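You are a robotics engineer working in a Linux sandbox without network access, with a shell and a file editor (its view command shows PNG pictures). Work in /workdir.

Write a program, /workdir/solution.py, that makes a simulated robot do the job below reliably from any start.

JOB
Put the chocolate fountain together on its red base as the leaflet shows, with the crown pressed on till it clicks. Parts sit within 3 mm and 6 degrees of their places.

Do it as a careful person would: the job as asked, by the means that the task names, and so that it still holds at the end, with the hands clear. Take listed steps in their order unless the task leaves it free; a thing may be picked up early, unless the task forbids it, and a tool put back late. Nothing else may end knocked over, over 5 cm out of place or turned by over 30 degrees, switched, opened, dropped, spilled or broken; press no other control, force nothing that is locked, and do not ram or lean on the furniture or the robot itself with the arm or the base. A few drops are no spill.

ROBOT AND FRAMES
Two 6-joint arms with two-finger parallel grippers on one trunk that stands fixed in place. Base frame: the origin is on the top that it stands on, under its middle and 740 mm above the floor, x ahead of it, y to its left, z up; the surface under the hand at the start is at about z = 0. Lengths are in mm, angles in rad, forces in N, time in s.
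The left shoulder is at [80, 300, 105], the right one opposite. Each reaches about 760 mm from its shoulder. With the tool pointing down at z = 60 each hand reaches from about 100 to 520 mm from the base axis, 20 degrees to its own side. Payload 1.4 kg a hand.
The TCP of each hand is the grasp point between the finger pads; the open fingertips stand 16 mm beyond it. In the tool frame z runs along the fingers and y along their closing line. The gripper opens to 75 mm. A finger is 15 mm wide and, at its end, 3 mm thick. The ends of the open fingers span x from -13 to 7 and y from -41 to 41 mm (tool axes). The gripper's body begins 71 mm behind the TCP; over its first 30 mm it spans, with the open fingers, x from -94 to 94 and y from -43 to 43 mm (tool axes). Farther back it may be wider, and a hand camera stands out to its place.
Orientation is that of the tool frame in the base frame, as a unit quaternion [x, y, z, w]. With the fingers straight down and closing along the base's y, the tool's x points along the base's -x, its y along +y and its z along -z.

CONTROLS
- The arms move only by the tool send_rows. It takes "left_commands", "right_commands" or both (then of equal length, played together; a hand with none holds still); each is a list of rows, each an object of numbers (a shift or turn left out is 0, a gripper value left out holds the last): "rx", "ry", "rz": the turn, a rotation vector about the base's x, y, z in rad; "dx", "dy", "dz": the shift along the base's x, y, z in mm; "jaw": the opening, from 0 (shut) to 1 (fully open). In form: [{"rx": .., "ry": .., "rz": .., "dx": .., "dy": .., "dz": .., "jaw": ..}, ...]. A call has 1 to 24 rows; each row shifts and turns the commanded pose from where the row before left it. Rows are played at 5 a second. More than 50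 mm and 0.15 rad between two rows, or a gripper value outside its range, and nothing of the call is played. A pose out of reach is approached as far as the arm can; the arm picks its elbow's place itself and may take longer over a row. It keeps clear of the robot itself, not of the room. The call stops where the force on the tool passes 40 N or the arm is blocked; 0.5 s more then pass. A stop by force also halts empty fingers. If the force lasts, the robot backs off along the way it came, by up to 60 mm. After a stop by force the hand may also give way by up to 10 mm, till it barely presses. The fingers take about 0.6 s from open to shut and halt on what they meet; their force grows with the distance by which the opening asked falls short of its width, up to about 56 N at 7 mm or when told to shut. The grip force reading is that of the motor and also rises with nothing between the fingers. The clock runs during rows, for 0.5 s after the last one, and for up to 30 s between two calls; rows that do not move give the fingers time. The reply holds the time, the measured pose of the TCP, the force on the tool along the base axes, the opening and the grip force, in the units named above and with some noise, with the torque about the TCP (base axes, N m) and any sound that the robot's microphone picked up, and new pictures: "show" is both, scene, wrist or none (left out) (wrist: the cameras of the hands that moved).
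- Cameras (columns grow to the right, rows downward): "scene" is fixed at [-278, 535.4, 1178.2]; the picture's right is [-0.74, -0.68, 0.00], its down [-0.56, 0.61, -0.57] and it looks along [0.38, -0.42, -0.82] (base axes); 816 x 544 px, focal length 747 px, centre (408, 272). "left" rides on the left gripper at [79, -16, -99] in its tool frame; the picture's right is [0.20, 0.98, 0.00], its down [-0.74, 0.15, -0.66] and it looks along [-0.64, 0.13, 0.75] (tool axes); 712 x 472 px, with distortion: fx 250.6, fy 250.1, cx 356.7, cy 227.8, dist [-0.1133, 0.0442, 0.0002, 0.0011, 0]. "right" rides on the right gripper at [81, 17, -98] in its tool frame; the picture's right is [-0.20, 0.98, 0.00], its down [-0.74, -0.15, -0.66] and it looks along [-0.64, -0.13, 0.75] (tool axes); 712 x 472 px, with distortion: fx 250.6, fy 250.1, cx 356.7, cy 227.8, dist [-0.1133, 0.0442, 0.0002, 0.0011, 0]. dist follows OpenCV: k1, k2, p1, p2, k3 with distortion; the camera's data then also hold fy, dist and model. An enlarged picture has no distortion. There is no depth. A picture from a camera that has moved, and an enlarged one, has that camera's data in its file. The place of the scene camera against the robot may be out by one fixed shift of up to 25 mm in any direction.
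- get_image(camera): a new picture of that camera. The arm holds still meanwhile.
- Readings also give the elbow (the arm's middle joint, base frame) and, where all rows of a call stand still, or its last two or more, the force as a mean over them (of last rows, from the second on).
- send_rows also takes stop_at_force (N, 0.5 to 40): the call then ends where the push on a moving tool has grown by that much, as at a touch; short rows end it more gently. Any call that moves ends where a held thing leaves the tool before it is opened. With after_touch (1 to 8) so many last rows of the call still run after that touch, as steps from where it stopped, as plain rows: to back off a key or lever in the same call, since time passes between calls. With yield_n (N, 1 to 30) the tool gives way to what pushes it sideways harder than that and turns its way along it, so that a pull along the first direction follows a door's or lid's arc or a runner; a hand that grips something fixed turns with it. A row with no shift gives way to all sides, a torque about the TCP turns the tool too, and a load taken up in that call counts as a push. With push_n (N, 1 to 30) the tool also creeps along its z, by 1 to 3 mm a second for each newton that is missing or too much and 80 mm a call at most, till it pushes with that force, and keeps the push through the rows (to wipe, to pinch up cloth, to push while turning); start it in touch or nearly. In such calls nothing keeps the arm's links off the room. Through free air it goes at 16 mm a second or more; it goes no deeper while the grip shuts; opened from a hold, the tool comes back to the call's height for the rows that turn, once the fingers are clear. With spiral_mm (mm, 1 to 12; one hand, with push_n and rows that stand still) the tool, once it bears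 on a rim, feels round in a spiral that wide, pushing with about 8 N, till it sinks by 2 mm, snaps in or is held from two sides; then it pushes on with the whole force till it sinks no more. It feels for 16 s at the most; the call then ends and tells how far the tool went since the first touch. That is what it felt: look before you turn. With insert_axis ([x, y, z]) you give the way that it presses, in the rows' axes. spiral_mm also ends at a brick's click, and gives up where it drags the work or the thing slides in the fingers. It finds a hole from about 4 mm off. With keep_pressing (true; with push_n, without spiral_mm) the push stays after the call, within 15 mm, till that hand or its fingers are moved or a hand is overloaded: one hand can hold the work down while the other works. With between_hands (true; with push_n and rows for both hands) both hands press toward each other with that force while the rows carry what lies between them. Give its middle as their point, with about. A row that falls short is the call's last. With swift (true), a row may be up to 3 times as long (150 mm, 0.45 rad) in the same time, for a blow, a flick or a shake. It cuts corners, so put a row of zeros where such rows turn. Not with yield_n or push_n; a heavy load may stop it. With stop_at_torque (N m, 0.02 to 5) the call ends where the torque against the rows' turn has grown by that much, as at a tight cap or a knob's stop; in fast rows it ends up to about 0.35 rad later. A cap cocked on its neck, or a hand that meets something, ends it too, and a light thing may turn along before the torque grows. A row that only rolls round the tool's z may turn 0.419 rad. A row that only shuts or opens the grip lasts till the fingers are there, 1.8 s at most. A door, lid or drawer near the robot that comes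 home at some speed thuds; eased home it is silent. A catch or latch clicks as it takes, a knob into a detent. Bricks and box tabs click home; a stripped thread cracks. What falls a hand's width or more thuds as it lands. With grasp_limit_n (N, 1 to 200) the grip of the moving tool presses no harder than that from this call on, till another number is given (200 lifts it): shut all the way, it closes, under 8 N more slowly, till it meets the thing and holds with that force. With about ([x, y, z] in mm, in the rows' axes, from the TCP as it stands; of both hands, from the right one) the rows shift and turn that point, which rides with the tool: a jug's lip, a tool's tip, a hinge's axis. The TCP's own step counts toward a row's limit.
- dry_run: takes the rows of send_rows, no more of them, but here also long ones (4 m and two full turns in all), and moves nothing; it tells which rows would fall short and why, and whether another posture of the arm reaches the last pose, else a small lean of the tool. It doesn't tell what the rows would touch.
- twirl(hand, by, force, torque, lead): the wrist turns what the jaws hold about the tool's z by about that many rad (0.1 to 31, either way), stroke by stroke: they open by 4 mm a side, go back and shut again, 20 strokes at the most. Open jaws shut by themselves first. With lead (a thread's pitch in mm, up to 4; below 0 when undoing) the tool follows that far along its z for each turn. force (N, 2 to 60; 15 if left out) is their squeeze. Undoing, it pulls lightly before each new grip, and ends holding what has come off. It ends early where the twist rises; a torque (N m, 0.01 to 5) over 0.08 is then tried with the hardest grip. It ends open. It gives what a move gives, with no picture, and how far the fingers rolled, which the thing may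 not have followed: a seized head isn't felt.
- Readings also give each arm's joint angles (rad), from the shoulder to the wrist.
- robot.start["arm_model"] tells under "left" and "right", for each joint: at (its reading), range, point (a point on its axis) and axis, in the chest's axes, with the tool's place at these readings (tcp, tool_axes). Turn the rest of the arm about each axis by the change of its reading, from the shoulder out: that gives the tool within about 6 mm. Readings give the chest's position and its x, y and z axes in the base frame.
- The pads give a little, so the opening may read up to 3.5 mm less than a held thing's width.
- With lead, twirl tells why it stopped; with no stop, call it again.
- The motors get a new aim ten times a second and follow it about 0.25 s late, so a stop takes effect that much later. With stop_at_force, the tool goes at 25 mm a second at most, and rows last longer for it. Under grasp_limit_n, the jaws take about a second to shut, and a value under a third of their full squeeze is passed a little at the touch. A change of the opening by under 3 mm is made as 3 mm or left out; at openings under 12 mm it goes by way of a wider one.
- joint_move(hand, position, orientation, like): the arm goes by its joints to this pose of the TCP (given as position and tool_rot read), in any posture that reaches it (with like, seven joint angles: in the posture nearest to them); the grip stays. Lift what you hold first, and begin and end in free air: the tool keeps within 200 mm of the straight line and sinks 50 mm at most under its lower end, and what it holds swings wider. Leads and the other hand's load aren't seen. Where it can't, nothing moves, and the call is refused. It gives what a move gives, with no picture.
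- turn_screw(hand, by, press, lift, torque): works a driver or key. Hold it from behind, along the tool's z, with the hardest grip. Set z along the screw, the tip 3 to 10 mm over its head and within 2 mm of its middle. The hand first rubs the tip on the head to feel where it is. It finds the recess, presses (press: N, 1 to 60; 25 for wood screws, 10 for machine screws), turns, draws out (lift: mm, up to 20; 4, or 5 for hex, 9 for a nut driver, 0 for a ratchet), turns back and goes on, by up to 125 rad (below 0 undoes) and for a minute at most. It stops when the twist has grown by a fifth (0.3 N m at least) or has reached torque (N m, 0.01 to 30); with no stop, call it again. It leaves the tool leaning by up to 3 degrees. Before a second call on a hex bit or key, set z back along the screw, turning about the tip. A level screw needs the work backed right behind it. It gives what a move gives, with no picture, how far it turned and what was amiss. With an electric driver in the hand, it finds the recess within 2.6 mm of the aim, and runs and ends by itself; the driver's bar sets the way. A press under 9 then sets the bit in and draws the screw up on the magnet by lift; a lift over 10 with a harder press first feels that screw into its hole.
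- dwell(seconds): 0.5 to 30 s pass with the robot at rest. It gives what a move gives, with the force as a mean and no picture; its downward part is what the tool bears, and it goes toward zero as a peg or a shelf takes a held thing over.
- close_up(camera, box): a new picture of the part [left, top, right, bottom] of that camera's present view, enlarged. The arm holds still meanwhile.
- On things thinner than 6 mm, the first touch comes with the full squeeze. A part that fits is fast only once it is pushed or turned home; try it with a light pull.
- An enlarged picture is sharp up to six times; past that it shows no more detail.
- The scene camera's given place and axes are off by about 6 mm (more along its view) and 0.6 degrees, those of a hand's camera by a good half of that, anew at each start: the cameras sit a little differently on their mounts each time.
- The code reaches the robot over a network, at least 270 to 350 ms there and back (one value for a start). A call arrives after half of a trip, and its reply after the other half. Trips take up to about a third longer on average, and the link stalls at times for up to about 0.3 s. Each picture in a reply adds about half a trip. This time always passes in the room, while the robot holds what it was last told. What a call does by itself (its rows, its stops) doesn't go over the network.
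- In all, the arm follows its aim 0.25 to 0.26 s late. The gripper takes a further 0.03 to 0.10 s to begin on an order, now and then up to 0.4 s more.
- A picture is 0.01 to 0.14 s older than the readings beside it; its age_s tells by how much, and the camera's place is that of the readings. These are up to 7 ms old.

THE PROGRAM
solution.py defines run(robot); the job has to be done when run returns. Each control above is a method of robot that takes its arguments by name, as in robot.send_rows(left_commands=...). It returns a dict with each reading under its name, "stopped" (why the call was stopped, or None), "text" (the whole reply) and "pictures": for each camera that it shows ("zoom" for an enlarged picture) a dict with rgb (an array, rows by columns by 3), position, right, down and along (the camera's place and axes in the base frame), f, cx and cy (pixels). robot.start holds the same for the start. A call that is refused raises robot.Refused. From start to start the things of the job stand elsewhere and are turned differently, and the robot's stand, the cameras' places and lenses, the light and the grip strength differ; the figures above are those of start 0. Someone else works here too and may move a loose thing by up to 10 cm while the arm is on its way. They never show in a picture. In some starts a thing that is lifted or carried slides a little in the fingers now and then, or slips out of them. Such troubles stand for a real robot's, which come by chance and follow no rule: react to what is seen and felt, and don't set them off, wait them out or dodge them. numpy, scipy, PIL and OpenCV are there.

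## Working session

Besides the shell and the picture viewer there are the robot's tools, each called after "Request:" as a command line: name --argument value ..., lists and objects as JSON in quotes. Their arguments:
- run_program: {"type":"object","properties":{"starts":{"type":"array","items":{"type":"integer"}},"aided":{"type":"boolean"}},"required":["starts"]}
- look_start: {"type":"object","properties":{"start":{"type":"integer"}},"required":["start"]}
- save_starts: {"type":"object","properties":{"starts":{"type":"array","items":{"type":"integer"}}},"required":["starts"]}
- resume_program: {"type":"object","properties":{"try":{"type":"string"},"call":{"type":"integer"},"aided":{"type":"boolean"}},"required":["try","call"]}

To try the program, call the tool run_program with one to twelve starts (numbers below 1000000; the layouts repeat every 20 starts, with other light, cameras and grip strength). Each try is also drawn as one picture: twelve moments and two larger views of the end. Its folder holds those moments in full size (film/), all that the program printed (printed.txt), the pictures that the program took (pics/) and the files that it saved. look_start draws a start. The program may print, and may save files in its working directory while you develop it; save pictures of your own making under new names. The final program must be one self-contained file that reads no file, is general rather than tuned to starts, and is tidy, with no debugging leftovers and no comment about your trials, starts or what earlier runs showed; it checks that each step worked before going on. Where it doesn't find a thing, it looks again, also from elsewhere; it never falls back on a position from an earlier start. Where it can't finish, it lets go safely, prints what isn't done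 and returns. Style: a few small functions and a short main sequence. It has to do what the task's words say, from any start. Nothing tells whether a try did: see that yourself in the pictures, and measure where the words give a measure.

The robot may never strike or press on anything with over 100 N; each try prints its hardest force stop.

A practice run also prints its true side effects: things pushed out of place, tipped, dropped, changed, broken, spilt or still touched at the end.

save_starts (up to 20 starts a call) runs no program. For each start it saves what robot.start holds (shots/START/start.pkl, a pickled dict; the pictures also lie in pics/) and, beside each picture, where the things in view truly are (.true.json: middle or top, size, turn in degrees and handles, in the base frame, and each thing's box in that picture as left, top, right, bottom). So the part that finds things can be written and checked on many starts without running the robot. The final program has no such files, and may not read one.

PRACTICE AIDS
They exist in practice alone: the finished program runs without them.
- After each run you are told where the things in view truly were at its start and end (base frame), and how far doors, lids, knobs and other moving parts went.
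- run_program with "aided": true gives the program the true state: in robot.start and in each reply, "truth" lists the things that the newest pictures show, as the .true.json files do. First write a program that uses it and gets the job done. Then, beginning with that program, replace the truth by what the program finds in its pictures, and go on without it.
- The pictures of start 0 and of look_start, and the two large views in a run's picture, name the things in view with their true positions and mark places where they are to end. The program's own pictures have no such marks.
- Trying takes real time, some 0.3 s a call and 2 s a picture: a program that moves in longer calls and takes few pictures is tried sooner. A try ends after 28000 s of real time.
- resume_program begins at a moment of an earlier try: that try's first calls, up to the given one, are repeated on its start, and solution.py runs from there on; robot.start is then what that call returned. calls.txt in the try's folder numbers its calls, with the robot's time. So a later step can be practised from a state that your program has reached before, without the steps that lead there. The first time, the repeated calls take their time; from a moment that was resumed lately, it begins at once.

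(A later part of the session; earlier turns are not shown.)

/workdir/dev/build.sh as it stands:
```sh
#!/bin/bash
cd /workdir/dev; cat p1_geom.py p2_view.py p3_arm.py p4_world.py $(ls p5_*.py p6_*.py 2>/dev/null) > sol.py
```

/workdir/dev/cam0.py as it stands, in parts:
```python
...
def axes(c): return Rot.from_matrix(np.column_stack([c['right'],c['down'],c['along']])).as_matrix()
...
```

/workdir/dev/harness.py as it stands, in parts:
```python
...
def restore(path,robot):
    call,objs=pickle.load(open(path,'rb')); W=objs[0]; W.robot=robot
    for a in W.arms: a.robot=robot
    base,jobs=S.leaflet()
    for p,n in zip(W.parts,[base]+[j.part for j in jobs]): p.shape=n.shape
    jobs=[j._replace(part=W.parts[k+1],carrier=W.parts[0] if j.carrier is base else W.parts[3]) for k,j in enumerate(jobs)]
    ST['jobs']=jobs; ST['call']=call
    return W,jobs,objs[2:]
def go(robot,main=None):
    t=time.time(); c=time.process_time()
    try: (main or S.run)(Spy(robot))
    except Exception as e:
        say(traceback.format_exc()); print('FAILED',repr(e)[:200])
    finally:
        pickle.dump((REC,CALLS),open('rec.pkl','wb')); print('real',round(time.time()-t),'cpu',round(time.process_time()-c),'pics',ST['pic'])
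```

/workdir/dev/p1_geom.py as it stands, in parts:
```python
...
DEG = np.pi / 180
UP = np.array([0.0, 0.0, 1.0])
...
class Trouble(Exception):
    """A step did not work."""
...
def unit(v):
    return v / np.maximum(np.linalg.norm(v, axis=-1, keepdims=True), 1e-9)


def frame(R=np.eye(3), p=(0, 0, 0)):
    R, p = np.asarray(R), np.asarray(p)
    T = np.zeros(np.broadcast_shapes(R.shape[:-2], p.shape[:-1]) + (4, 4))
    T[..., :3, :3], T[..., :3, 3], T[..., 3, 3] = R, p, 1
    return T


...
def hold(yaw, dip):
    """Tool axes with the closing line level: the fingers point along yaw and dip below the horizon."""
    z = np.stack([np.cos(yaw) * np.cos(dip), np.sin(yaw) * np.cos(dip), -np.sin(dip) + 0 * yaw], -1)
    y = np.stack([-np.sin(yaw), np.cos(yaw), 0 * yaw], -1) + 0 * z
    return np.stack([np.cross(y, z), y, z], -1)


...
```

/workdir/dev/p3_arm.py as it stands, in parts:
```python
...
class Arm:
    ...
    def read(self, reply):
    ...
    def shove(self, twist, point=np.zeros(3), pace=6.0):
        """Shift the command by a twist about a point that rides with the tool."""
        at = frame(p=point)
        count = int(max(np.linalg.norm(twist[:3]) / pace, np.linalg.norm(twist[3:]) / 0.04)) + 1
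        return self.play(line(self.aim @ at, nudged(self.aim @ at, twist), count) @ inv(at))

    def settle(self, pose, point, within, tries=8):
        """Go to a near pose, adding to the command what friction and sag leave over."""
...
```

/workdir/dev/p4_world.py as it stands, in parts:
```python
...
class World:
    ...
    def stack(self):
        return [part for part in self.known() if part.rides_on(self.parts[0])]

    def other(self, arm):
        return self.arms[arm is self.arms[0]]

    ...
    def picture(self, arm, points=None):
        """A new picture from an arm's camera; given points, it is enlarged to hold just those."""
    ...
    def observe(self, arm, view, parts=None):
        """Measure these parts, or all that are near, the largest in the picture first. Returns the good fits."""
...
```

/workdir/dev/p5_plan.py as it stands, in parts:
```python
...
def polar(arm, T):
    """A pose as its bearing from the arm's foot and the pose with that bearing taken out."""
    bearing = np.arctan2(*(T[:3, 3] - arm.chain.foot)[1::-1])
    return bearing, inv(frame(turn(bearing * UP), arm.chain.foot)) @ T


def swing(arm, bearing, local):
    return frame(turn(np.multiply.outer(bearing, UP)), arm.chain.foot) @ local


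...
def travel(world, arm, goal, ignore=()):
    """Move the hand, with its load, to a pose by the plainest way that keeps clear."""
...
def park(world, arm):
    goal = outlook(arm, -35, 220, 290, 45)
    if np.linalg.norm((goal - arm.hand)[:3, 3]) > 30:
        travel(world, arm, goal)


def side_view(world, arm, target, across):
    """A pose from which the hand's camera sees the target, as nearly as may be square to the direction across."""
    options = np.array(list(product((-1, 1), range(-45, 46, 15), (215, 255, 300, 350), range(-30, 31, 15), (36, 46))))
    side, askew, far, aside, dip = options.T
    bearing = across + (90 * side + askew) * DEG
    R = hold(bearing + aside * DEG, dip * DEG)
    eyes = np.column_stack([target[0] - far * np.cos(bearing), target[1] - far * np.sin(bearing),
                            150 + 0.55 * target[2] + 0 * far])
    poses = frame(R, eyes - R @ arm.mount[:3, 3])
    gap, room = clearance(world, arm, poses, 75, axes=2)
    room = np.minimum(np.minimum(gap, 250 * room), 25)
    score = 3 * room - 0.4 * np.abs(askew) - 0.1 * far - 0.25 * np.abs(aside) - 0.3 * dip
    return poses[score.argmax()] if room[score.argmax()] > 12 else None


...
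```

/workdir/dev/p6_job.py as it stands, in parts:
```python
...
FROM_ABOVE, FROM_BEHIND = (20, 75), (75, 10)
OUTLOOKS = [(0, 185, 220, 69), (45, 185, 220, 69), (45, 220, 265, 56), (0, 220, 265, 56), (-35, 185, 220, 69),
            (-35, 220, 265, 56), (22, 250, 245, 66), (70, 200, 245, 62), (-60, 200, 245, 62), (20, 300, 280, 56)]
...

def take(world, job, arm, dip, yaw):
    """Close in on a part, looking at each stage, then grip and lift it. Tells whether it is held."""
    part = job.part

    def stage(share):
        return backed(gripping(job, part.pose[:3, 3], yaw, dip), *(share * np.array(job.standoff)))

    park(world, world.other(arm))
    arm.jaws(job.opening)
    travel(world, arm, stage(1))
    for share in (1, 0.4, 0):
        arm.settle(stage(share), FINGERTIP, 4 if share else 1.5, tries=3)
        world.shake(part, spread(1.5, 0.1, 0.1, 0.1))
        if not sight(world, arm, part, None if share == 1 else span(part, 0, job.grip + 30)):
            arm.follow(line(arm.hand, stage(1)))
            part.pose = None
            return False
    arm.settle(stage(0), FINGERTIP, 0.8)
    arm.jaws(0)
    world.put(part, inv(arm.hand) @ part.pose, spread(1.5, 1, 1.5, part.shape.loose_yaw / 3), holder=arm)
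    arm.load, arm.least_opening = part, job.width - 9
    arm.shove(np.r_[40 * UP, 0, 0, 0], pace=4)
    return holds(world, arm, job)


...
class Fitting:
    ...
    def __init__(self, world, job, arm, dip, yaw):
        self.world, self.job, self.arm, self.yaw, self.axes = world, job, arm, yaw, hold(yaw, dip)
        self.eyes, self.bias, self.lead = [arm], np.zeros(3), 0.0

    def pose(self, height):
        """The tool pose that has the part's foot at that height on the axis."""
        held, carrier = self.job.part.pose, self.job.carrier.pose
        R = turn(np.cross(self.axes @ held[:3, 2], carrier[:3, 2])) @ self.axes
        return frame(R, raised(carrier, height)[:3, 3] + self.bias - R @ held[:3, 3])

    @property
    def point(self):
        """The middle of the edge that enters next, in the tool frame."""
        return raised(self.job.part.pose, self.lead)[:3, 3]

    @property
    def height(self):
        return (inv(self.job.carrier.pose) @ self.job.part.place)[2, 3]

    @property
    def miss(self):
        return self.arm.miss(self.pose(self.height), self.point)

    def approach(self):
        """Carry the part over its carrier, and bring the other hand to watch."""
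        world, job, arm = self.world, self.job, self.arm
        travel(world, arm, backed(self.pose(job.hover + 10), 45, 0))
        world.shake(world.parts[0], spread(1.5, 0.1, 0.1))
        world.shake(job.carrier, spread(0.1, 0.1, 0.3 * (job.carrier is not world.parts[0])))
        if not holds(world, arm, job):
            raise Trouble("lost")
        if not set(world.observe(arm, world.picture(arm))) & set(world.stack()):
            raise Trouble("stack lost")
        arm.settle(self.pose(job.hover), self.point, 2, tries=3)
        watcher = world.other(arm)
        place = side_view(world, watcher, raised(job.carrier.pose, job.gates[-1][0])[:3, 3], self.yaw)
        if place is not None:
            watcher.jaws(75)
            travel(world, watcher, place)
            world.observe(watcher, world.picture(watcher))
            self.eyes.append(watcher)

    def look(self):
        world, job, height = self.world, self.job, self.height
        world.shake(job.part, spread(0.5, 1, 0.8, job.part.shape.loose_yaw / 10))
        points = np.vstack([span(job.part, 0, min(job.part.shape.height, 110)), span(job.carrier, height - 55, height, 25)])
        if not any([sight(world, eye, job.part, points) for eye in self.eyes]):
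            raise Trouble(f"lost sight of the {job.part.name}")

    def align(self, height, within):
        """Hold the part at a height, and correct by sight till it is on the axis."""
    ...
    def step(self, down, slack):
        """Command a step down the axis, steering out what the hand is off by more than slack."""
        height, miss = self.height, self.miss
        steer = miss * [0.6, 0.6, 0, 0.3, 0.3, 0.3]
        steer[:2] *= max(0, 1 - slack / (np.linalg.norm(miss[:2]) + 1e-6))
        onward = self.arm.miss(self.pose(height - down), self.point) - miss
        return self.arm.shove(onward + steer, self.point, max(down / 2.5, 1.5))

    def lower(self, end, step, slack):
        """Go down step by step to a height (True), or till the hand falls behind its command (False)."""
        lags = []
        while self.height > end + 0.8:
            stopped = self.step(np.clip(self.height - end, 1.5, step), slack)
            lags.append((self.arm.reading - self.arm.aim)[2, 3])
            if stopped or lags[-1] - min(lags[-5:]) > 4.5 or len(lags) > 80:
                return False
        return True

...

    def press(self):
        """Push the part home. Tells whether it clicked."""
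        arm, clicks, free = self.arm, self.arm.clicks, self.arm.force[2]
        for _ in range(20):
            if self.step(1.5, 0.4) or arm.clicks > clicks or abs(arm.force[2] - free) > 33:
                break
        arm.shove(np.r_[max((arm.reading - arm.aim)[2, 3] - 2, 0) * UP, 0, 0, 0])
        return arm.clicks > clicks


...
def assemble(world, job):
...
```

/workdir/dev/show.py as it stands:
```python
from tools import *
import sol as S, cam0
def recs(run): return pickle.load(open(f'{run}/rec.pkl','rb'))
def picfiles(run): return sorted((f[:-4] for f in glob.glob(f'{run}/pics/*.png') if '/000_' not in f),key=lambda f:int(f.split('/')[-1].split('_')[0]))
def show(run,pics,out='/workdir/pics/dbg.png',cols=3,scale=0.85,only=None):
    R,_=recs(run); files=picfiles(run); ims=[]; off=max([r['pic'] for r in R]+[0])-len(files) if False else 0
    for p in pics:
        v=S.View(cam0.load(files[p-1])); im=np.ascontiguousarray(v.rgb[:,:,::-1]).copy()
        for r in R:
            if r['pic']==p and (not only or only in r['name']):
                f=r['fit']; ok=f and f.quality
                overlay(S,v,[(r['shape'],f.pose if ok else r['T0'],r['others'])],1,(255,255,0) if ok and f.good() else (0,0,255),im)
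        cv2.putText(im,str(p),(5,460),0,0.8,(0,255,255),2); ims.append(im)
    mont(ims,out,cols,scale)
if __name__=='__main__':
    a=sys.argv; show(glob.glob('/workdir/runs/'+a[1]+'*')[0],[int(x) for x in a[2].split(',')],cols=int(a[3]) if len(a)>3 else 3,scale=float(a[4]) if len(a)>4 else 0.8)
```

```bash
cd /workdir/runs/011_start8; grep -v " fit " log.txt | cut -c1-210 | head -120
```

```text
[1] ['stopped', 'text', 'time', 'left_position', 'left_tool_rot', 'left_wrist_force', 'left_moment', 'left_opening', 'left_grip_force', 'left_joint angles', 'left_elbow', 'right_position', 'right_tool_rot', 'ri
[3]   travelled left [279.8 300.  265. ] miss [3.3 0.2 3. ]
[5]   travelled right [ 279.8 -300.   265. ] miss [1.8 0.9 2.2]
[7]   travelled right [ 240.  -426.2  290. ] miss [-1.9  1.7 -1.1]
[8]   travelled left [244.8 300.  220. ] miss [2.  0.5 1.5]
[14]   travelled left [190.6 169.2 220. ] miss [2.5 1.5 1.4]
[20]   travelled left [240.  426.2 290. ] miss [-2.7 -1.1 -1.8]
[21]   travelled right [ 244.8 -300.   220. ] miss [1.8 0.4 1.9]
[24] SNAP 1
[24] plan basin left [ 42.  -11.8 -49.7] [319.8 337.6   5.1]
[25]   travelled right [ 240.  -426.2  290. ] miss [-2.5  0.6 -3. ]
[26]   jaws left (62,) -> 62.0 0.1
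[27]   travelled left [295.3 342.7 101.6] miss [-2.4 -0.5 -1.2]
[39]   jaws left (0,) -> 32.1 54.1
[41] TAKE basin True 32.1 (array([13.2, -0.2, 18.9]), array([1.4, 0.6]))
[42]   travelled left [262.9 142.8 157.5] miss [-5.2  3.1 -3.8]
[46]   side view right [ 67.1 -89.3 199.5] far 300 angle 90
[46]   jaws right (75,) -> 75.0 0.1
[47]   travelled right [181.9 -16.2 204.6] miss [-1.7 -0.9 -0.1]
[53]   look h 125.5 off [-0.6 -0.2] tilt [ 0.  -0.3] -> h 125.1 off [-0.6 -0.3] tilt [ 0.1 -0.2] basin [290.0, 100.0, 145.0] z125 t0 base [290.0, 100.0, 54.0] z0 t0
[53]   aligned (125, 1.0)  h 125.1 off [-0.6 -0.3] tilt [ 0.1 -0.2] lag [-2.  -0.7 -3. ] F [2.  1.3 1. ]
[54]      step h 112.0 off [-3.8 -0.8] tilt [ 0.7 -0.1] lag [-5.2 -1.3 -4. ] F [2.3 1.7 0.9]
[55]      step h 99.8 off [-1.2  0.6] tilt [ 0.2 -0.1] lag [-4.9 -0.4 -4.4] F [ 1.4 -0.1  1.2]
[56]      step h 96.6 off [-0.2  0.7] tilt [ 0. -0.] lag [-4.4 -0.  -3.7] F [-0.2  0.1  0.3]
[56]   lowered (96, 12, 0.3) True h 96.6 off [-0.2  0.7] tilt [ 0. -0.] lag [-4.4 -0.  -3.7] F [-0.2  0.1  0.3]
[58]   look h 96.6 off [-0.2  0.7] tilt [ 0. -0.] -> h 97.1 off [ 0.4 -0.1] tilt [ 0.1 -0.1] basin [290.0, 99.0, 116.0] z97 t0 base [290.0, 100.0, 54.0] z0 t0
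[60]   aligned (95, 0.5)  h 95.3 off [-0.3 -0.2] tilt [ 0.  -0.1] lag [-4.7 -0.5 -3.7] F [-1.5 -0.7 -1.1]
[61]      step h 93.3 off [ 0.  -0.3] tilt [ 0.  -0.1] lag [-4.5 -0.7 -3.7] F [-0.3 -0.1  0.8]
[62]      step h 90.9 off [-0.6 -0.2] tilt [0.1 0. ] lag [-5.1 -0.7 -4.1] F [-0.3 -0.2  0.9]
[63]      step h 88.9 off [-0.7 -0.3] tilt [ 0.2 -0. ] lag [-5.4 -0.9 -4.1] F [0.5 0.6 0.4]
[64]      step h 87.6 off [0.2 0.3] tilt [ 0.2 -0. ] lag [-4.8 -0.3 -3.4] F [-2.7 -1.2  4.1]
[65]      step h 87.1 off [ 0.2 -0.3] tilt [-0.1  0. ] lag [-4.8 -0.8 -1.8] F [-3.8 -0.9  9.4]
[66]      step h 86.4 off [ 0.5 -0.2] tilt [-0.3  0.1] lag [-4.5 -0.7 -0.5] F [-5.8 -0.7 12.4]
[67]      step h 85.2 off [1.3 0.1] tilt [-0.4  0.2] lag [-3.6 -0.4  0.2] F [-5.3 -1.3 11.6]
[68]      step h 84.0 off [2.4 0.2] tilt [-0.9  0.1] lag [-2.  -0.2  0.9] F [-4.  -1.5  9.1]
[69]      step h 83.4 off [ 2.7 -0.4] tilt [-1.3  0. ] lag [-0.6 -0.8  2.2] F [-4.9 -0.4 11.6]
[70]      step h 83.0 off [2.7 0.1] tilt [-1.3  0. ] lag [ 0.8 -0.5  3.3] F [-7.1 -1.6  9.8]
[71]      step h 79.6 off [ 1.7 -0.5] tilt [-0.6  0.1] lag [ 1.4 -1.   1.5] F [0.3 0.1 1.2]
[71]   lowered (82, 2, 0.2) True h 79.6 off [ 1.7 -0.5] tilt [-0.6  0.1] lag [ 1.4 -1.   1.5] F [0.3 0.1 1.2]
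[73]   look h 79.6 off [ 1.7 -0.5] tilt [-0.6  0.1] -> h 82.0 off [-0.5 -2.2] tilt [11.8 -0.1] basin [292.0, 97.0, 100.0] z60 t12 base [290.0, 100.0, 54.0] z0 t0
[78]   look h 91.2 off [-2.2  1.1] tilt [ 1.1 -0. ] -> h 89.9 off [-2.2  3.4] tilt [ 1.2 -0.3] basin [291.0, 103.0, 109.0] z88 t1 base [290.0, 100.0, 54.0] z0 t0
[81]   look h 94.9 off [-0.2  0. ] tilt [ 0.5 -0.1] -> h 94.8 off [-0.   1.1] tilt [ 0.5 -0.1] basin [291.0, 101.0, 114.0] z94 t1 base [290.0, 100.0, 54.0] z0 t0
[83]   look h 94.8 off [-0.   1.1] tilt [ 0.5 -0.1] -> h 95.1 off [0.1 1.3] tilt [ 0.4 -0.1] basin [291.0, 101.0, 115.0] z95 t1 base [290.0, 100.0, 54.0] z0 t0
[84]   aligned (95, 0.5)  h 95.6 off [-0.  -0.2] tilt [ 0.4 -0.1] lag [-3.6 -0.4 -5. ] F [ 1.3  0.2 -2.9]
[85]      step h 93.8 off [-0.5 -0.8] tilt [0.5 0.2] lag [-4.  -1.  -4.8] F [0.4 0.8 0.9]
[86]      step h 92.2 off [-0.1 -1. ] tilt [0.4 0.2] lag [-3.8 -1.5 -4.4] F [-0.7  0.3  0.7]
[87]      step h 89.4 off [-0.8 -0.2] tilt [0.2 0.2] lag [-4.6 -1.2 -5.3] F [1.9 0.8 0.7]
[88]      step h 87.6 off [-0.   0.2] tilt [0.  0.1] lag [-4.2 -0.9 -5.1] F [-0.4  0.2  0.9]
[89]      step h 86.8 off [0.3 0.1] tilt [0.  0.1] lag [-3.9 -1.  -3.9] F [-5.4 -0.2  6.1]
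[90]      step h 86.4 off [ 0.8 -0.7] tilt [-0.2  0.1] lag [-3.4 -1.7 -2.4] F [-8.8  1.7  9.1]
[91]      step h 85.3 off [ 1.4 -0.7] tilt [-0.4  0. ] lag [-2.6 -2.  -1.6] F [-10.3   1.1   8.8]
[92]      step h 84.7 off [1.5 0.5] tilt [-0.8  0. ] lag [-1.8 -1.2 -0.2] F [-9.  -0.9  9.6]
[92]   lowered (82, 2, 0.2) False h 84.7 off [1.5 0.5] tilt [-0.8  0. ] lag [-1.8 -1.2 -0.2] F [-9.  -0.9  9.6]
[94]   look h 84.7 off [1.5 0.5] tilt [-0.8  0. ] -> h 86.4 off [ 0.6 -0. ] tilt [ 4.6 -0.2] basin [291.0, 98.0, 106.0] z78 t5 base [290.0, 100.0, 54.0] z0 t0
[99]   look h 96.6 off [ 2.4 -0.4] tilt [0.5 0.2] -> h 95.2 off [2.1 0.9] tilt [0.8 0.2] basin [293.0, 99.0, 115.0] z95 t1 base [290.0, 100.0, 54.0] z0 t0
[101]   look h 95.2 off [2.1 0.9] tilt [0.8 0.2] -> h 95.4 off [2.2 1. ] tilt [0.7 0.2] basin [293.0, 99.0, 115.0] z95 t1 base [290.0, 100.0, 54.0] z0 t0
[105]   aligned (95, 0.5) [ 0.8 -1.   0. ] h 93.7 off [ 1.4 -0. ] tilt [0.6 0.2] lag [-4.9 -0.  -8. ] F [-1.1  1.2 -0.8]
[106]      step h 92.6 off [1.1 0.3] tilt [0.6 0.3] lag [-5.2  0.3 -7.1] F [1.8 0.2 0.9]
[107]      step h 92.0 off [1.9 0.6] tilt [0.4 0.2] lag [-4.4  0.7 -5.8] F [-1.4 -0.3  1.1]
[108]      step h 89.9 off [ 1.8 -0. ] tilt [0.5 0.2] lag [-4.3  0.4 -5.9] F [-1.1 -0.2  1.9]
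[109]      step h 88.3 off [ 1.2 -0.8] tilt [0.4 0.2] lag [-4.7 -0.3 -5.5] F [-2.3  3.3  3.5]
[110]      step h 86.6 off [ 1.2 -0.5] tilt [0.5 0.2] lag [-4.7 -0.4 -5.1] F [-11.1  -0.8   9.6]
[111]      step h 85.5 off [ 2.6 -0.4] tilt [-0.   0.1] lag [-3.4 -0.5 -4.3] F [-13.1  -1.4  10.7]
[112]      step h 85.7 off [ 2.9 -0.2] tilt [-0.2  0.1] lag [-2.5 -0.5 -2.1] F [-12.7  -0.4  11.7]
[113]      step h 89.2 off [7.4 0.9] tilt [-1.9 -0.7] lag [2.3 0.3 2.7] F [-0.6  1.7  2.6]
[113]   lowered (82, 2, 0.2) False h 89.2 off [7.4 0.9] tilt [-1.9 -0.7] lag [2.3 0.3 2.7] F [-0.6  1.7  2.6]
[115]   look h 89.2 off [7.4 0.9] tilt [-1.9 -0.7] -> h 90.0 off [7.7 0.6] tilt [-2.  -0.6] basin [295.0, 95.0, 110.0] z88 t2 base [291.0, 99.0, 54.0] z0 t0
[120]   look h 94.3 off [-1.8  0.3] tilt [1.1 0.4] -> h 94.2 off [-1.6 -0.4] tilt [1.  0.3] basin [289.0, 100.0, 114.0] z93 t1 base [291.0, 99.0, 54.0] z0 t0
[125]   aligned (95, 0.5) [-0.8  1.  -0. ] h 95.1 off [-1.3 -0.1] tilt [0.1 0. ] lag [-4.1 -1.7 -6.8] F [-1.5 -0.2 -0.1]
[126]      step h 94.2 off [-0.7 -0.8] tilt [ 0.1 -0.1] lag [-3.5 -2.5 -5.7] F [-0.2  2.1  0.2]
[127]      step h 91.7 off [-1.4  0.5] tilt [ 0.4 -0.3] lag [-3.8 -1.7 -6.2] F [1.8 0.7 0.1]
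[128]      step h 89.9 off [-1.1  0.4] tilt [ 0.1 -0.3] lag [-3.6 -1.6 -6.1] F [-0.8 -0.4  0.6]
[129]      step h 88.2 off [-0.8  0.3] tilt [-0.1 -0.4] lag [-3.2 -1.6 -5.7] F [0.4 0.3 0.6]
[130]      step h 87.7 off [0.1 1.3] tilt [-0.3 -0.4] lag [-2.2 -0.5 -4.3] F [-1.5 -1.5 -1.9]
[131]      step h 86.6 off [-0.4  0.3] tilt [-0.2 -0.2] lag [-2.  -0.7 -3.5] F [ 1.6  0.5 -0.5]
[132]      step h 85.7 off [-0.7  0.2] tilt [-0.3 -0.2] lag [-1.9 -0.6 -2.4] F [1.5 0.5 0.2]
[133]      step h 84.4 off [-0.7  0.2] tilt [-0.2 -0.2] lag [-1.6 -0.6 -1.7] F [-0.7 -0.6  0.8]
[134]      step h 81.5 off [-0.6  0.7] tilt [-0.  -0.1] lag [-1.3  0.  -2.6] F [ 0.2 -0.7  1. ]
[134]   lowered (82, 2, 0.2) True h 81.5 off [-0.6  0.7] tilt [-0.  -0.1] lag [-1.3  0.  -2.6] F [ 0.2 -0.7  1. ]
[136]   look h 81.5 off [-0.6  0.7] tilt [-0.  -0.1] -> h 81.5 off [-0.5  0.4] tilt [ 0.  -0.1] basin [291.0, 100.0, 101.0] z82 t0 base [291.0, 99.0, 54.0] z0 t0
[137]      step h 78.4 off [-0.9  0.2] tilt [ 0.3 -0.1] lag [-1.5 -0.1 -1.9] F [ 0.4 -0.2  0.6]
[137]   lowered (78, 9, 0.6) True h 78.4 off [-0.9  0.2] tilt [ 0.3 -0.1] lag [-1.5 -0.1 -1.9] F [ 0.4 -0.2  0.6]
[138]      step h 75.7 off [-0.9 -0.1] tilt [ 0.2 -0. ] lag [-1.7 -0.3 -1.7] F [ 0.3 -0.5  0.6]
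[139]      step h 72.7 off [-0.8  0.4] tilt [ 0.4 -0. ] lag [-1.8  0.2 -1.7] F [ 0.3 -0.5  0.5]
[140]      step h 70.0 off [-0.6 -0.3] tilt [ 0.3 -0.1] lag [-1.8 -0.5 -1.7] F [ 0.7 -0.2  2.1]
[140]   lowered (70, 3, 0.6) True h 70.0 off [-0.6 -0.3] tilt [ 0.3 -0.1] lag [-1.8 -0.5 -1.7] F [ 0.7 -0.2  2.1]
[141]   jaws left (62,) -> 62.3 0.1
[144] LETGO basin True rel [ 0.3  0.2 69.4] tilt [ 0.1 -0.1] world [293.8 104.1  69.6] [-0.   0.1]
[144] SNAP 2
[144] plan auger right [36.  27.3 59.9] [ 379.6 -135.2    5. ]
[145]   travelled left [240.  426.2 290. ] miss [2.2 0.3 1.2]
[146]   jaws right (52,) -> 51.9 0.0
[147]   travelled right [ 307.  -172.6  107.7] miss [-0.8 -0.7 -1.3]
[153]   jaws right (0,) -> 21.6 53.7
[155] TAKE auger True 21.6 (array([74.2,  0.1, 59.2]), array([-0.2, -0.2]))
[157]   travelled right [269.1  60.9 233. ] miss [-2.  -3.  -2.9]
[161]   side view left [ 74.5 230.5 209.5] far 255 angle -90
[162]   jaws left (75,) -> 75.0 0.1
[163]   travelled left [193.6 178.9 218.8] miss [-3.   0.3 -2.9]
[167]   look h 129.0 off [ 1.3 -0.1] tilt [ 0.8 -0.1] -> h 129.2 off [ 0.  -0.4] tilt [ 0.6 -0. ] auger [291.0, 100.0, 212.0] z129 t1 base [291.0, 99.0, 54.0] z0 t0
[167]   aligned (128, 1.0)  h 129.2 off [ 0.  -0.4] tilt [ 0.6 -0. ] lag [-2.2 -0.7 -1.6] F [2.2 0.1 0. ]
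[168]      step h 115.8 off [-0.3 -0.8] tilt [0.7 0. ] lag [-2. -1. -3.] F [5.  0.6 1.4]
[169]      step h 114.3 off [0.3 0. ] tilt [0.6 0.1] lag [-1.4 -0.5 -2.7] F [ 4.5 -1.2  1.7]
[169]   lowered (114, 12, 0.3) True h 114.3 off [0.3 0. ] tilt [0.6 0.1] lag [-1.4 -0.5 -2.7] F [ 4.5 -1.2  1.7]
[171]   look h 114.3 off [0.3 0. ] tilt [0.6 0.1] -> h 114.2 off [-0.9  0.2] tilt [0.7 0. ] auger [291.0, 99.0, 197.0] z114 t1 base [291.0, 99.0, 54.0] z0 t0
[173]   look h 114.2 off [-0.9  0.2] tilt [0.7 0. ] -> h 114.2 off [-1.   0.2] tilt [ 0.7 -0. ] auger [290.0, 99.0, 197.0] z114 t1 base [291.0, 99.0, 54.0] z0 t0
[176]   aligned (113, 0.5)  h 113.3 off [ 0.  -0.1] tilt [-0.  0.] lag [-1.5  0.2 -3.6] F [ 3.4 -1.   0.8]
[177]      step h 113.0 off [ 0.  -0.7] tilt [-0.1 -0. ] lag [-1.6 -0.4 -1.9] F [3.7 0.3 1.4]
[178]      step h 111.3 off [ 0.5 -0.5] tilt [-0.  0.] lag [-1.  -0.5 -1.6] F [ 2.8 -0.4  1.5]
[179]      step h 107.6 off [-0.   0.4] tilt [-0.  0.] lag [-1.3  0.2 -3.3] F [ 3.4 -0.1  2. ]
[180]      step h 107.1 off [0.7 0.2] tilt [-0.2 -0. ] lag [-1.   0.1 -1.8] F [2.4 0.  2.5]
[181]      step h 104.9 off [ 0.8 -0.5] tilt [-0.3  0. ] lag [-0.8 -0.4 -2. ] F [1.7 0.1 2.5]
[182]      step h 102.2 off [ 0.7 -0.7] tilt [-0.3  0. ] lag [-0.7 -0.7 -2.7] F [ 3.3 -0.4  1.4]
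[183]      step h 100.6 off [ 0.8 -0.1] tilt [-0.4  0.1] lag [-0.6 -0.4 -2.3] F [ 4.7 -1.1  1.2]
[183]   lowered (100, 2, 0.2) True h 100.6 off [ 0.8 -0.1] tilt [-0.4  0.1] lag [-0.6 -0.4 -2.3] F [ 4.7 -1.1  1.2]
[185]   look h 100.6 off [ 0.8 -0.1] tilt [-0.4  0.1] -> h 101.0 off [-0.4  0.5] tilt [-0.1  0.1] auger [290.0, 99.0, 183.0] z101 t0 base [291.0, 99.0, 54.0] z0 t0
[186]      step h 98.9 off [ 0.7 -0.3] tilt [-0.1  0.1] lag [-0.9 -0.3 -1.2] F [ 2.9 -0.5  2. ]
[187]      step h 96.7 off [ 0.8 -0.5] tilt [-0.1  0.1] lag [-0.8 -0.4 -1.9] F [ 4.2 -0.5  2. ]
[187]   lowered (98, 9, 0.6) True h 96.7 off [ 0.8 -0.5] tilt [-0.1  0.1] lag [-0.8 -0.4 -1.9] F [ 4.2 -0.5  2. ]
[188]      step h 94.8 off [ 1.  -1.9] tilt [-0.2  0.1] lag [-0.7 -1.9 -0.8] F [-0.7  0.  -0.7]
```

```bash
cd /workdir/runs/011_start8; awk -F'[][]' '$2>=188' log.txt | cut -c1-200 | grep -v "^ " | grep -v -E "fit .* (large|middle|small|first|second|crown)" | head -60; cd /workdir/dev; python3 show.py 011 22,23,26,27,59,60,63,64,71 3 0.8
```

```text
[188]      step h 94.8 off [ 1.  -1.9] tilt [-0.2  0.1] lag [-0.7 -1.9 -0.8] F [-0.7  0.  -0.7]
[189]      step h 92.8 off [ 0.9 -0.9] tilt [-0.2  0.2] lag [-0.4 -1.5  0.2] F [ 3.  -1.2  2. ]
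[190]      step h 89.7 off [ 0.8 -0.5] tilt [-0.2  0.2] lag [-0.3 -1.4 -0. ] F [3.7 0.  1. ]
[190]   lowered (90, 3, 0.6) True h 89.7 off [ 0.8 -0.5] tilt [-0.2  0.2] lag [-0.3 -1.4 -0. ] F [3.7 0.  1. ]
[191]   jaws right (52,) -> 51.7 0.0
[193]     fit p64 l basin q0.44 n225 t0.99 s1 sh0.86 ok d [-1.7  0.3  0.9  0.   0.   0. ] sd [1.9 0.4 1.1] at [292.5 104.3  70.6]
[193]     fit p64 l base q0.51 n20 t0.21 s1 sh0.08 ok d [-0.8 -0.2  0.7  0.1 -0.  -0. ] sd [1.9 0.5 1.6] at [293.7 103.2   0.9]
[193]     fit p64 l tower q0.66 n57 t1.00 s0 sh0.31 ok d [-0.5  0.2 -0.2  0.  -0.   0. ] sd [2.9 1.3 1.7] at [379.3 -58.    4.9]
[193]     fit p64 l auger q0.44 n86 t0.96 s0 sh0.79 ok d [ 0.6 -0.1 -0.5  0.1  0.3 -1.2] sd [1.9 0.7 3.1] at [295.1 102.5  89.7]
[194]     fit p65 r basin q0.39 n161 t0.99 s2 sh0.73 ok d [-1.5 -0.2  0.3 -0.1  0.1 -0. ] sd [1.6 0.7 1.7] at [293.1 101.9  69.9]
[194]     fit p65 r base q0.54 n9 t0.10 s1 sh0.04 ok d [-0.  -0.3 -0.4 -0.  -0.  -0. ] sd [1.5 0.4 1.4] at [294.8 102.8  -0.2]
[194]     fit p65 r auger q0.40 n81 t0.95 s1 sh0.80 ok d [ 0.4  0.2 -0.2 -0.2  0.  -0.4] sd [1.4 0.6 1. ] at [294.6 103.3  89.8]
[194] LETGO auger True rel [ 0.1  0.1 89.9] tilt [-0.1 -0. ] world [294.5 102.9  90.1] [ 0.1 -0.1]
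[194] SNAP 3
[194] plan tower right [29.  47.1 59.8] [379.7 -58.4   5.1]
[195]   travelled left [240.  426.2 290. ] miss [0.9 1.5 1.1]
[196]   jaws right (62,) -> 61.6 0.0
[197]   travelled right [ 323.  -119.4  108.5] miss [-1.7 -2.  -3.2]
[198]     fit p66 r tower q0.38 n62 t1.00 s1 sh0.93 ok d [ 0.3  1.4 -0.5  0.2  0.1  0.1] sd [3.  2.8 3.2] at [379.1 -57.    4.6]
[198]     fit p66 r base q0.37 n41 t0.58 s1 sh0.67 ok d [ 0.2  1.7  0.3  0.1 -0.   0.1] sd [2.3 2.  1. ] at [293.7 104.4   0.5]
[198]     fit p66 r basin q0.42 n48 t0.28 s1 sh0.81 ok d [-1.1 -0.4 -0.3 -0.1 -0.   0.1] sd [1.9 1.5 0.6] at [293.1 102.4  69.4]
[198]     fit p66 r auger q0.33 n12 t1.00 s4 sh0.48 ok d [ 2.9  2.  -0.6 -0.   0.   0.6] sd [1.9 1.5 0.6] at [295.4 106.4  89.4]
[200]     fit p67 r tower q0.63 n201 t1.00 s1 sh0.68 ok d [-0.  -0.8  0.1 -0.1 -0.  -0. ] sd [2.3 1.7 1.4] at [380.6 -59.1   5.1]
[200]     fit p67 r basin q0.69 n55 t0.05 s3 sh0.31 ok d [-1.  -2.4  0.1 -0.1 -0.  -0.1] sd [1.7 1.5 0.6] at [294.6 101.   69.8]
[200]     fit p67 r base q0.39 n38 t0.63 s3 sh0.26 ok d [ 1.6  0.7 -0.  -0.  -0.1 -0. ] sd [1.6 1.4 0.7] at [295.3 104.7   0.2]
[202]     fit p68 r tower q0.65 n205 t0.97 s0 sh0.69 ok d [ 0.5 -0.4 -0.4 -0.   0.1  0. ] sd [2.  1.6 1.1] at [379.8 -58.8   4.7]
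[202]     fit p68 r base q0.46 n46 t0.75 s4 sh0.28 ok d [ 2.2  0.8 -0.1 -0.  -0.2 -0. ] sd [1.5 1.4 0.8] at [295.7 105.2   0.1]
[202]     fit p68 r basin q0.68 n53 t0.12 s1 sh0.33 ok d [-0.9 -1.1 -0.1 -0.   0.1 -0. ] sd [1.4 1.4 0.4] at [293.8 102.2  69.6]
[203]   jaws right (0,) -> 30.4 53.6
[205]     fit p69 r tower* q0.54 n139 t1.00 s2 sh0.55 ok d [ 2.4 -0.7 -0.6 -0.   0.2  0. ] sd [2.  1.7 2.3] at [380.9 -58.3  42.7]
[205]     fit p69 r basin q0.55 n98 t0.45 s3 sh0.37 ok d [-0.1 -1.6  0.7  0.1 -0.1 -0.1] sd [1.6 1.4 1.1] at [294.7 102.2  70.4]
[205]     fit p69 r base q0.52 n34 t0.78 s1 sh0.18 ok d [ 1.   0.9 -0.7  0.  -0.  -0. ] sd [1.5 1.4 0.9] at [294.7 104.6  -0.5]
[205] TAKE tower True 30.4 (array([78. ,  0.5, 53.8]), array([0.3, 0.3]))
[207]   travelled right [267.4  56.2 374.6] miss [-3.1 -2.6 -5. ]
[208]     fit p70 r tower* q0.56 n146 t1.00 s0 sh0.55 ok d [ 0.7  0.  -0.3 -0.  -0.   0. ] sd [1.5 0.7 2.1] at [266.7  59.4 275. ]
[209]     fit p71 r tower* q0.49 n71 t1.00 s1 sh0.55 ok d [ 0.9  0.  -0.6 -0.   0.   0. ] sd [1.2 0.2 0.7] at [267.1  59.8 274.6]
[209] Traceback (most recent call last):
```

View /workdir/pics/dbg.png

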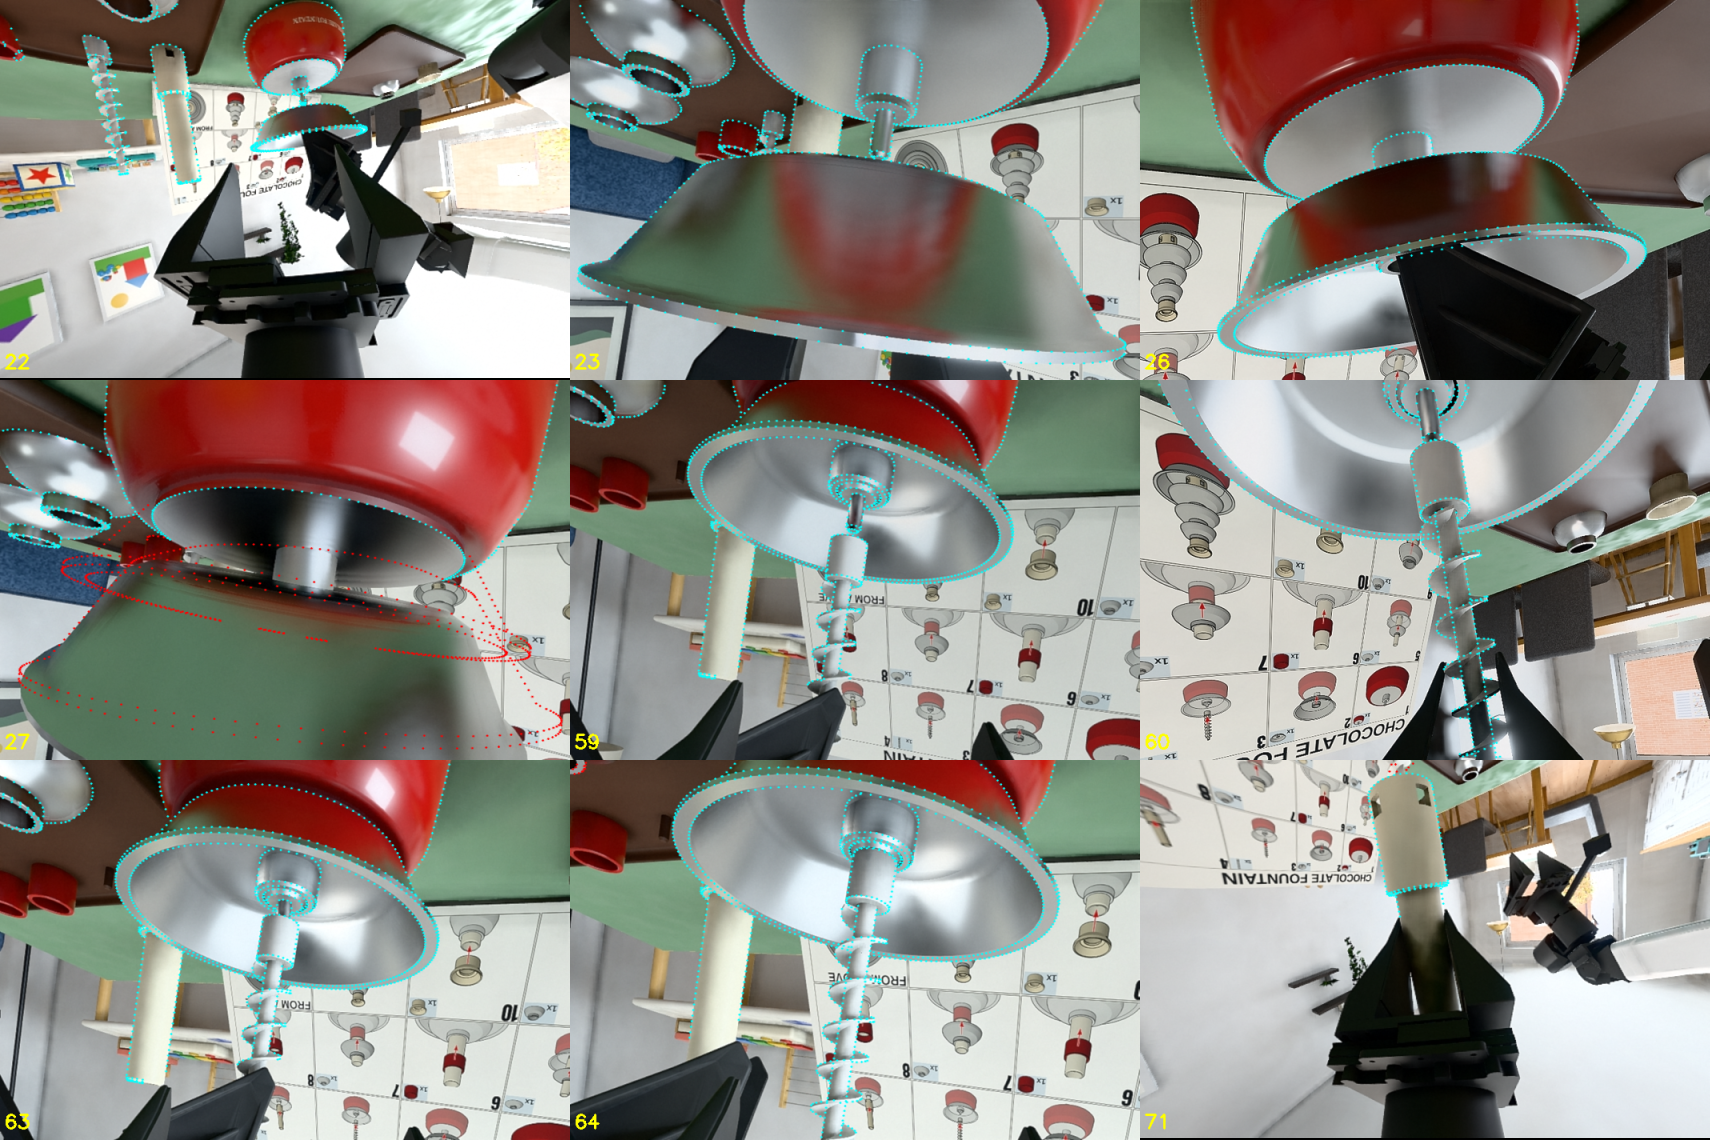

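```bash
cd /workdir/dev; cat > ed.py <<'E'
def sub(path,a,b,cnt=1):
    s=open(path).read(); assert a in s,(path,a); open(path,'w').write(s.replace(a,b,cnt))
def between(path,a,b,new):
    s=open(path).read(); i=s.index(a); j=s.index(b,i) if b else len(s); open(path,'w').write(s[:i]+new+s[j:])
E
python3 - <<'E'
from ed import *
between('p6_job.py','    def lower(','    def press(','''    def lower(self, end, step, slack, limit=9):
        """Go down step by step to a height (True), or till the part pushes back by more than limit (False)."""
        for _ in range(60):
            height = self.height
            if height < end + 0.8:
                return True
            down = np.clip(height - end, 1.3, step)
            if self.step(down, slack):
                break
            if self.height > self.job.gates[0][0] - 1 or height - self.height > 8:
                self.free.append(self.push)
            excess = self.push - np.median(self.free[-5:])
            if excess > limit * (1 if height - self.height < 0.7 * down else 1.6):
                break
        return False

    def thread(self, gate, lead):
        """Get the part's next edge past the start of a narrow fit, trying round about if sight is not enough."""
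        self.lead = lead
        self.lower(gate + 7, 12, 0.3)
        for forward, aside in ENTRIES:
            self.bias = forward * self.ahead + aside * np.cross(UP, self.ahead)
            self.align(gate + 5, 0.6)
            through = self.lower(gate + 0.5, 2, 0.2) and self.lower(gate - 4, 1.3, 0.2, 5)
            self.bias = self.bias * 0.4
            through = through and self.lower(gate - 9, 2.5, 0.3, 7)
            if not through:
                self.arm.shove(np.r_[(gate + 8 - self.height) * UP, 0, 0, 0], pace=3)
            self.look()
            if through and self.height < gate - 5 and np.linalg.norm(self.miss[3:]) < 5 * DEG:
                self.bias = np.zeros(3)
                return
        raise Trouble(f"the {self.job.part.name} does not go on")

    def sink(self):
        """Lower the threaded part to its seat; where it binds, ease off and straighten it."""
        seat = self.job.seat
        for _ in range(4):
            if self.lower(seat + 8, 10, 0.6) and self.lower(seat, 3, 0.6, 6) or self.height < seat + 3:
                return
            self.arm.shove(np.r_[5 * UP, 0, 0, 0])
            self.look()
            self.arm.settle(self.pose(self.height), self.point, 0.8, tries=3)

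''')
sub('p6_job.py','''        self.world, self.job, self.arm, self.yaw, self.axes = world, job, arm, yaw, hold(yaw, dip)
        self.eyes, self.bias, self.lead = [arm], np.zeros(3), 0.0
''','''        self.world, self.job, self.arm, self.yaw, self.axes = world, job, arm, yaw, hold(yaw, dip)
        self.ahead = np.cross(self.axes[:, 1], UP)
        self.eyes, self.free, self.bias, self.lead = [arm], [], np.zeros(3), 0.0
''')
sub('p6_job.py','''    def approach(self):''','''    @property
    def push(self):
        """The force read in the direction in which a blocked part pushes the hand: up, and back along the fingers."""
        return self.arm.force @ unit(UP - 0.5 * self.ahead)

    def approach(self):''')
sub('p6_job.py','''        if not set(world.observe(arm, world.picture(arm))) & set(world.stack()):
            raise Trouble("stack lost")
        arm.settle(self.pose(job.hover), self.point, 2, tries=3)
        watcher = world.other(arm)
''','''        watcher = world.other(arm)
        if not sees_stack(world, arm):
            travel(world, watcher, overlook(watcher, world.parts[0].pose[:3, 3]))
            if not sees_stack(world, watcher):
                raise Trouble("stack lost")
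        arm.settle(self.pose(job.hover), self.point, 2, tries=3)
''')
sub('p6_job.py','''def take(''','''def sees_stack(world, arm):
    fits = world.observe(arm, world.picture(arm))
    return sum(fits[part].support for part in world.stack() if part in fits) > 30


def take(''')
sub('p6_job.py','''OUTLOOKS = ''','''# Offsets (forward, aside) at which an entry is tried. A blocked wrist gives way forward, so they lie behind the axis.
ENTRIES = [(-1, 0), (-1.7, 0), (-1, 0.8), (-1, -0.8), (-0.3, 0), (-2.4, 0), (-1, 0), (0.5, 0)]
OUTLOOKS = ''')
sub('p5_plan.py','''def side_view(''','''def overlook(arm, point):
    """A pose high up, and well short of a point on the table, from which the hand's camera sees it."""
    bearing, local = polar(arm, frame(p=point))
    return swing(arm, bearing, frame(hold(0.0, 52 * DEG), [np.clip(local[0, 3] - 150, 190, 400), 0, 290]))


def side_view(''')
E
bash build.sh
cat > /workdir/solution.py <<'E'
import sys; sys.path.insert(0,'/workdir/dev')
import harness
from harness import S
def main(robot):
    W,jobs,_=harness.restore('/workdir/runs/011_start8/snap_3.pkl',robot)
    for job in jobs[2:]: S.assemble(W,job)
    for arm in W.arms: S.park(W,arm)
def run(robot): harness.go(robot,main)
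E
sed -n 190,197p /workdir/runs/011_start8/calls.txt | cut -c1-150
```

```text
190 298.6 s send_rows
191 300.4 s send_rows
192 303.0 s send_rows
193 303.3 s close_up
194 304.2 s close_up
195 309.4 s send_rows
196 311.2 s send_rows
197 315.1 s send_rows
```

Request:
resume_program --try "011_start8" --call 194 --aided true

```text
start 8: the program ran to its end; ended at 1268 s after 653 calls; force stops 0; side effects: none; picture: runs/012_start8/film.png
truly, at the start (base frame, mm): red fountain base middle [290.0, 100.0, 54.0], turned -90.0 degrees; steel fountain basin middle [318.0, 333.0, 24.0], turned -176.0 degrees; white spiral auger middle [375.0, -140.0, 88.0], turned 180.0 degrees; cream fountain tower middle [375.0, -63.0, 100.0], turned -180.0 degrees; large steel tier middle [260.0, -253.0, 22.0], turned -180.0 degrees; red spacer sleeve middle [375.0, -215.0, 20.0], turned -180.0 degrees; middle steel tier middle [258.0, -100.0, 22.0], turned -180.0 degrees; red spacer sleeve middle [375.0, -288.0, 20.0], turned 180.0 degrees; small steel tier middle [362.0, 496.0, 22.0], turned -176.0 degrees; cream fountain crown middle [248.0, 489.0, 20.0], turned -176.0 degrees; brown basin tray middle [314.0, 393.0, 7.0], turned -176.0 degrees; brown tower tray middle [300.0, -175.0, 12.0], turned -180.0 degrees; fountain leaflet middle [563.0, 124.0, 133.0], turned -91.0 degrees
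truly, at the end (base frame, mm): red fountain base middle [291.0, 99.0, 54.0], turned -91.0 degrees; steel fountain basin middle [291.0, 100.0, 89.0], turned 147.0 degrees; cream fountain tower middle [291.0, 99.0, 169.0], turned -166.0 degrees; large steel tier middle [291.0, 100.0, 138.0], turned -92.0 degrees; middle steel tier middle [291.0, 100.0, 184.0], turned -164.0 degrees; red spacer sleeve middle [291.0, 100.0, 216.0], turned -124.0 degrees; small steel tier middle [291.0, 100.0, 230.0], turned 100.0 degrees; cream fountain crown middle [291.0, 99.0, 265.0], turned 96.0 degrees; brown tower tray middle [300.0, -175.0, 12.0], turned -180.0 degrees; fountain leaflet middle [563.0, 124.0, 133.0], turned -91.0 degrees; brown basin tray middle [314.0, 393.0, 7.0], turned -176.0 degrees
FAILED Trouble('the crown is not seated')
real 1942 cpu 64 pics 157
```

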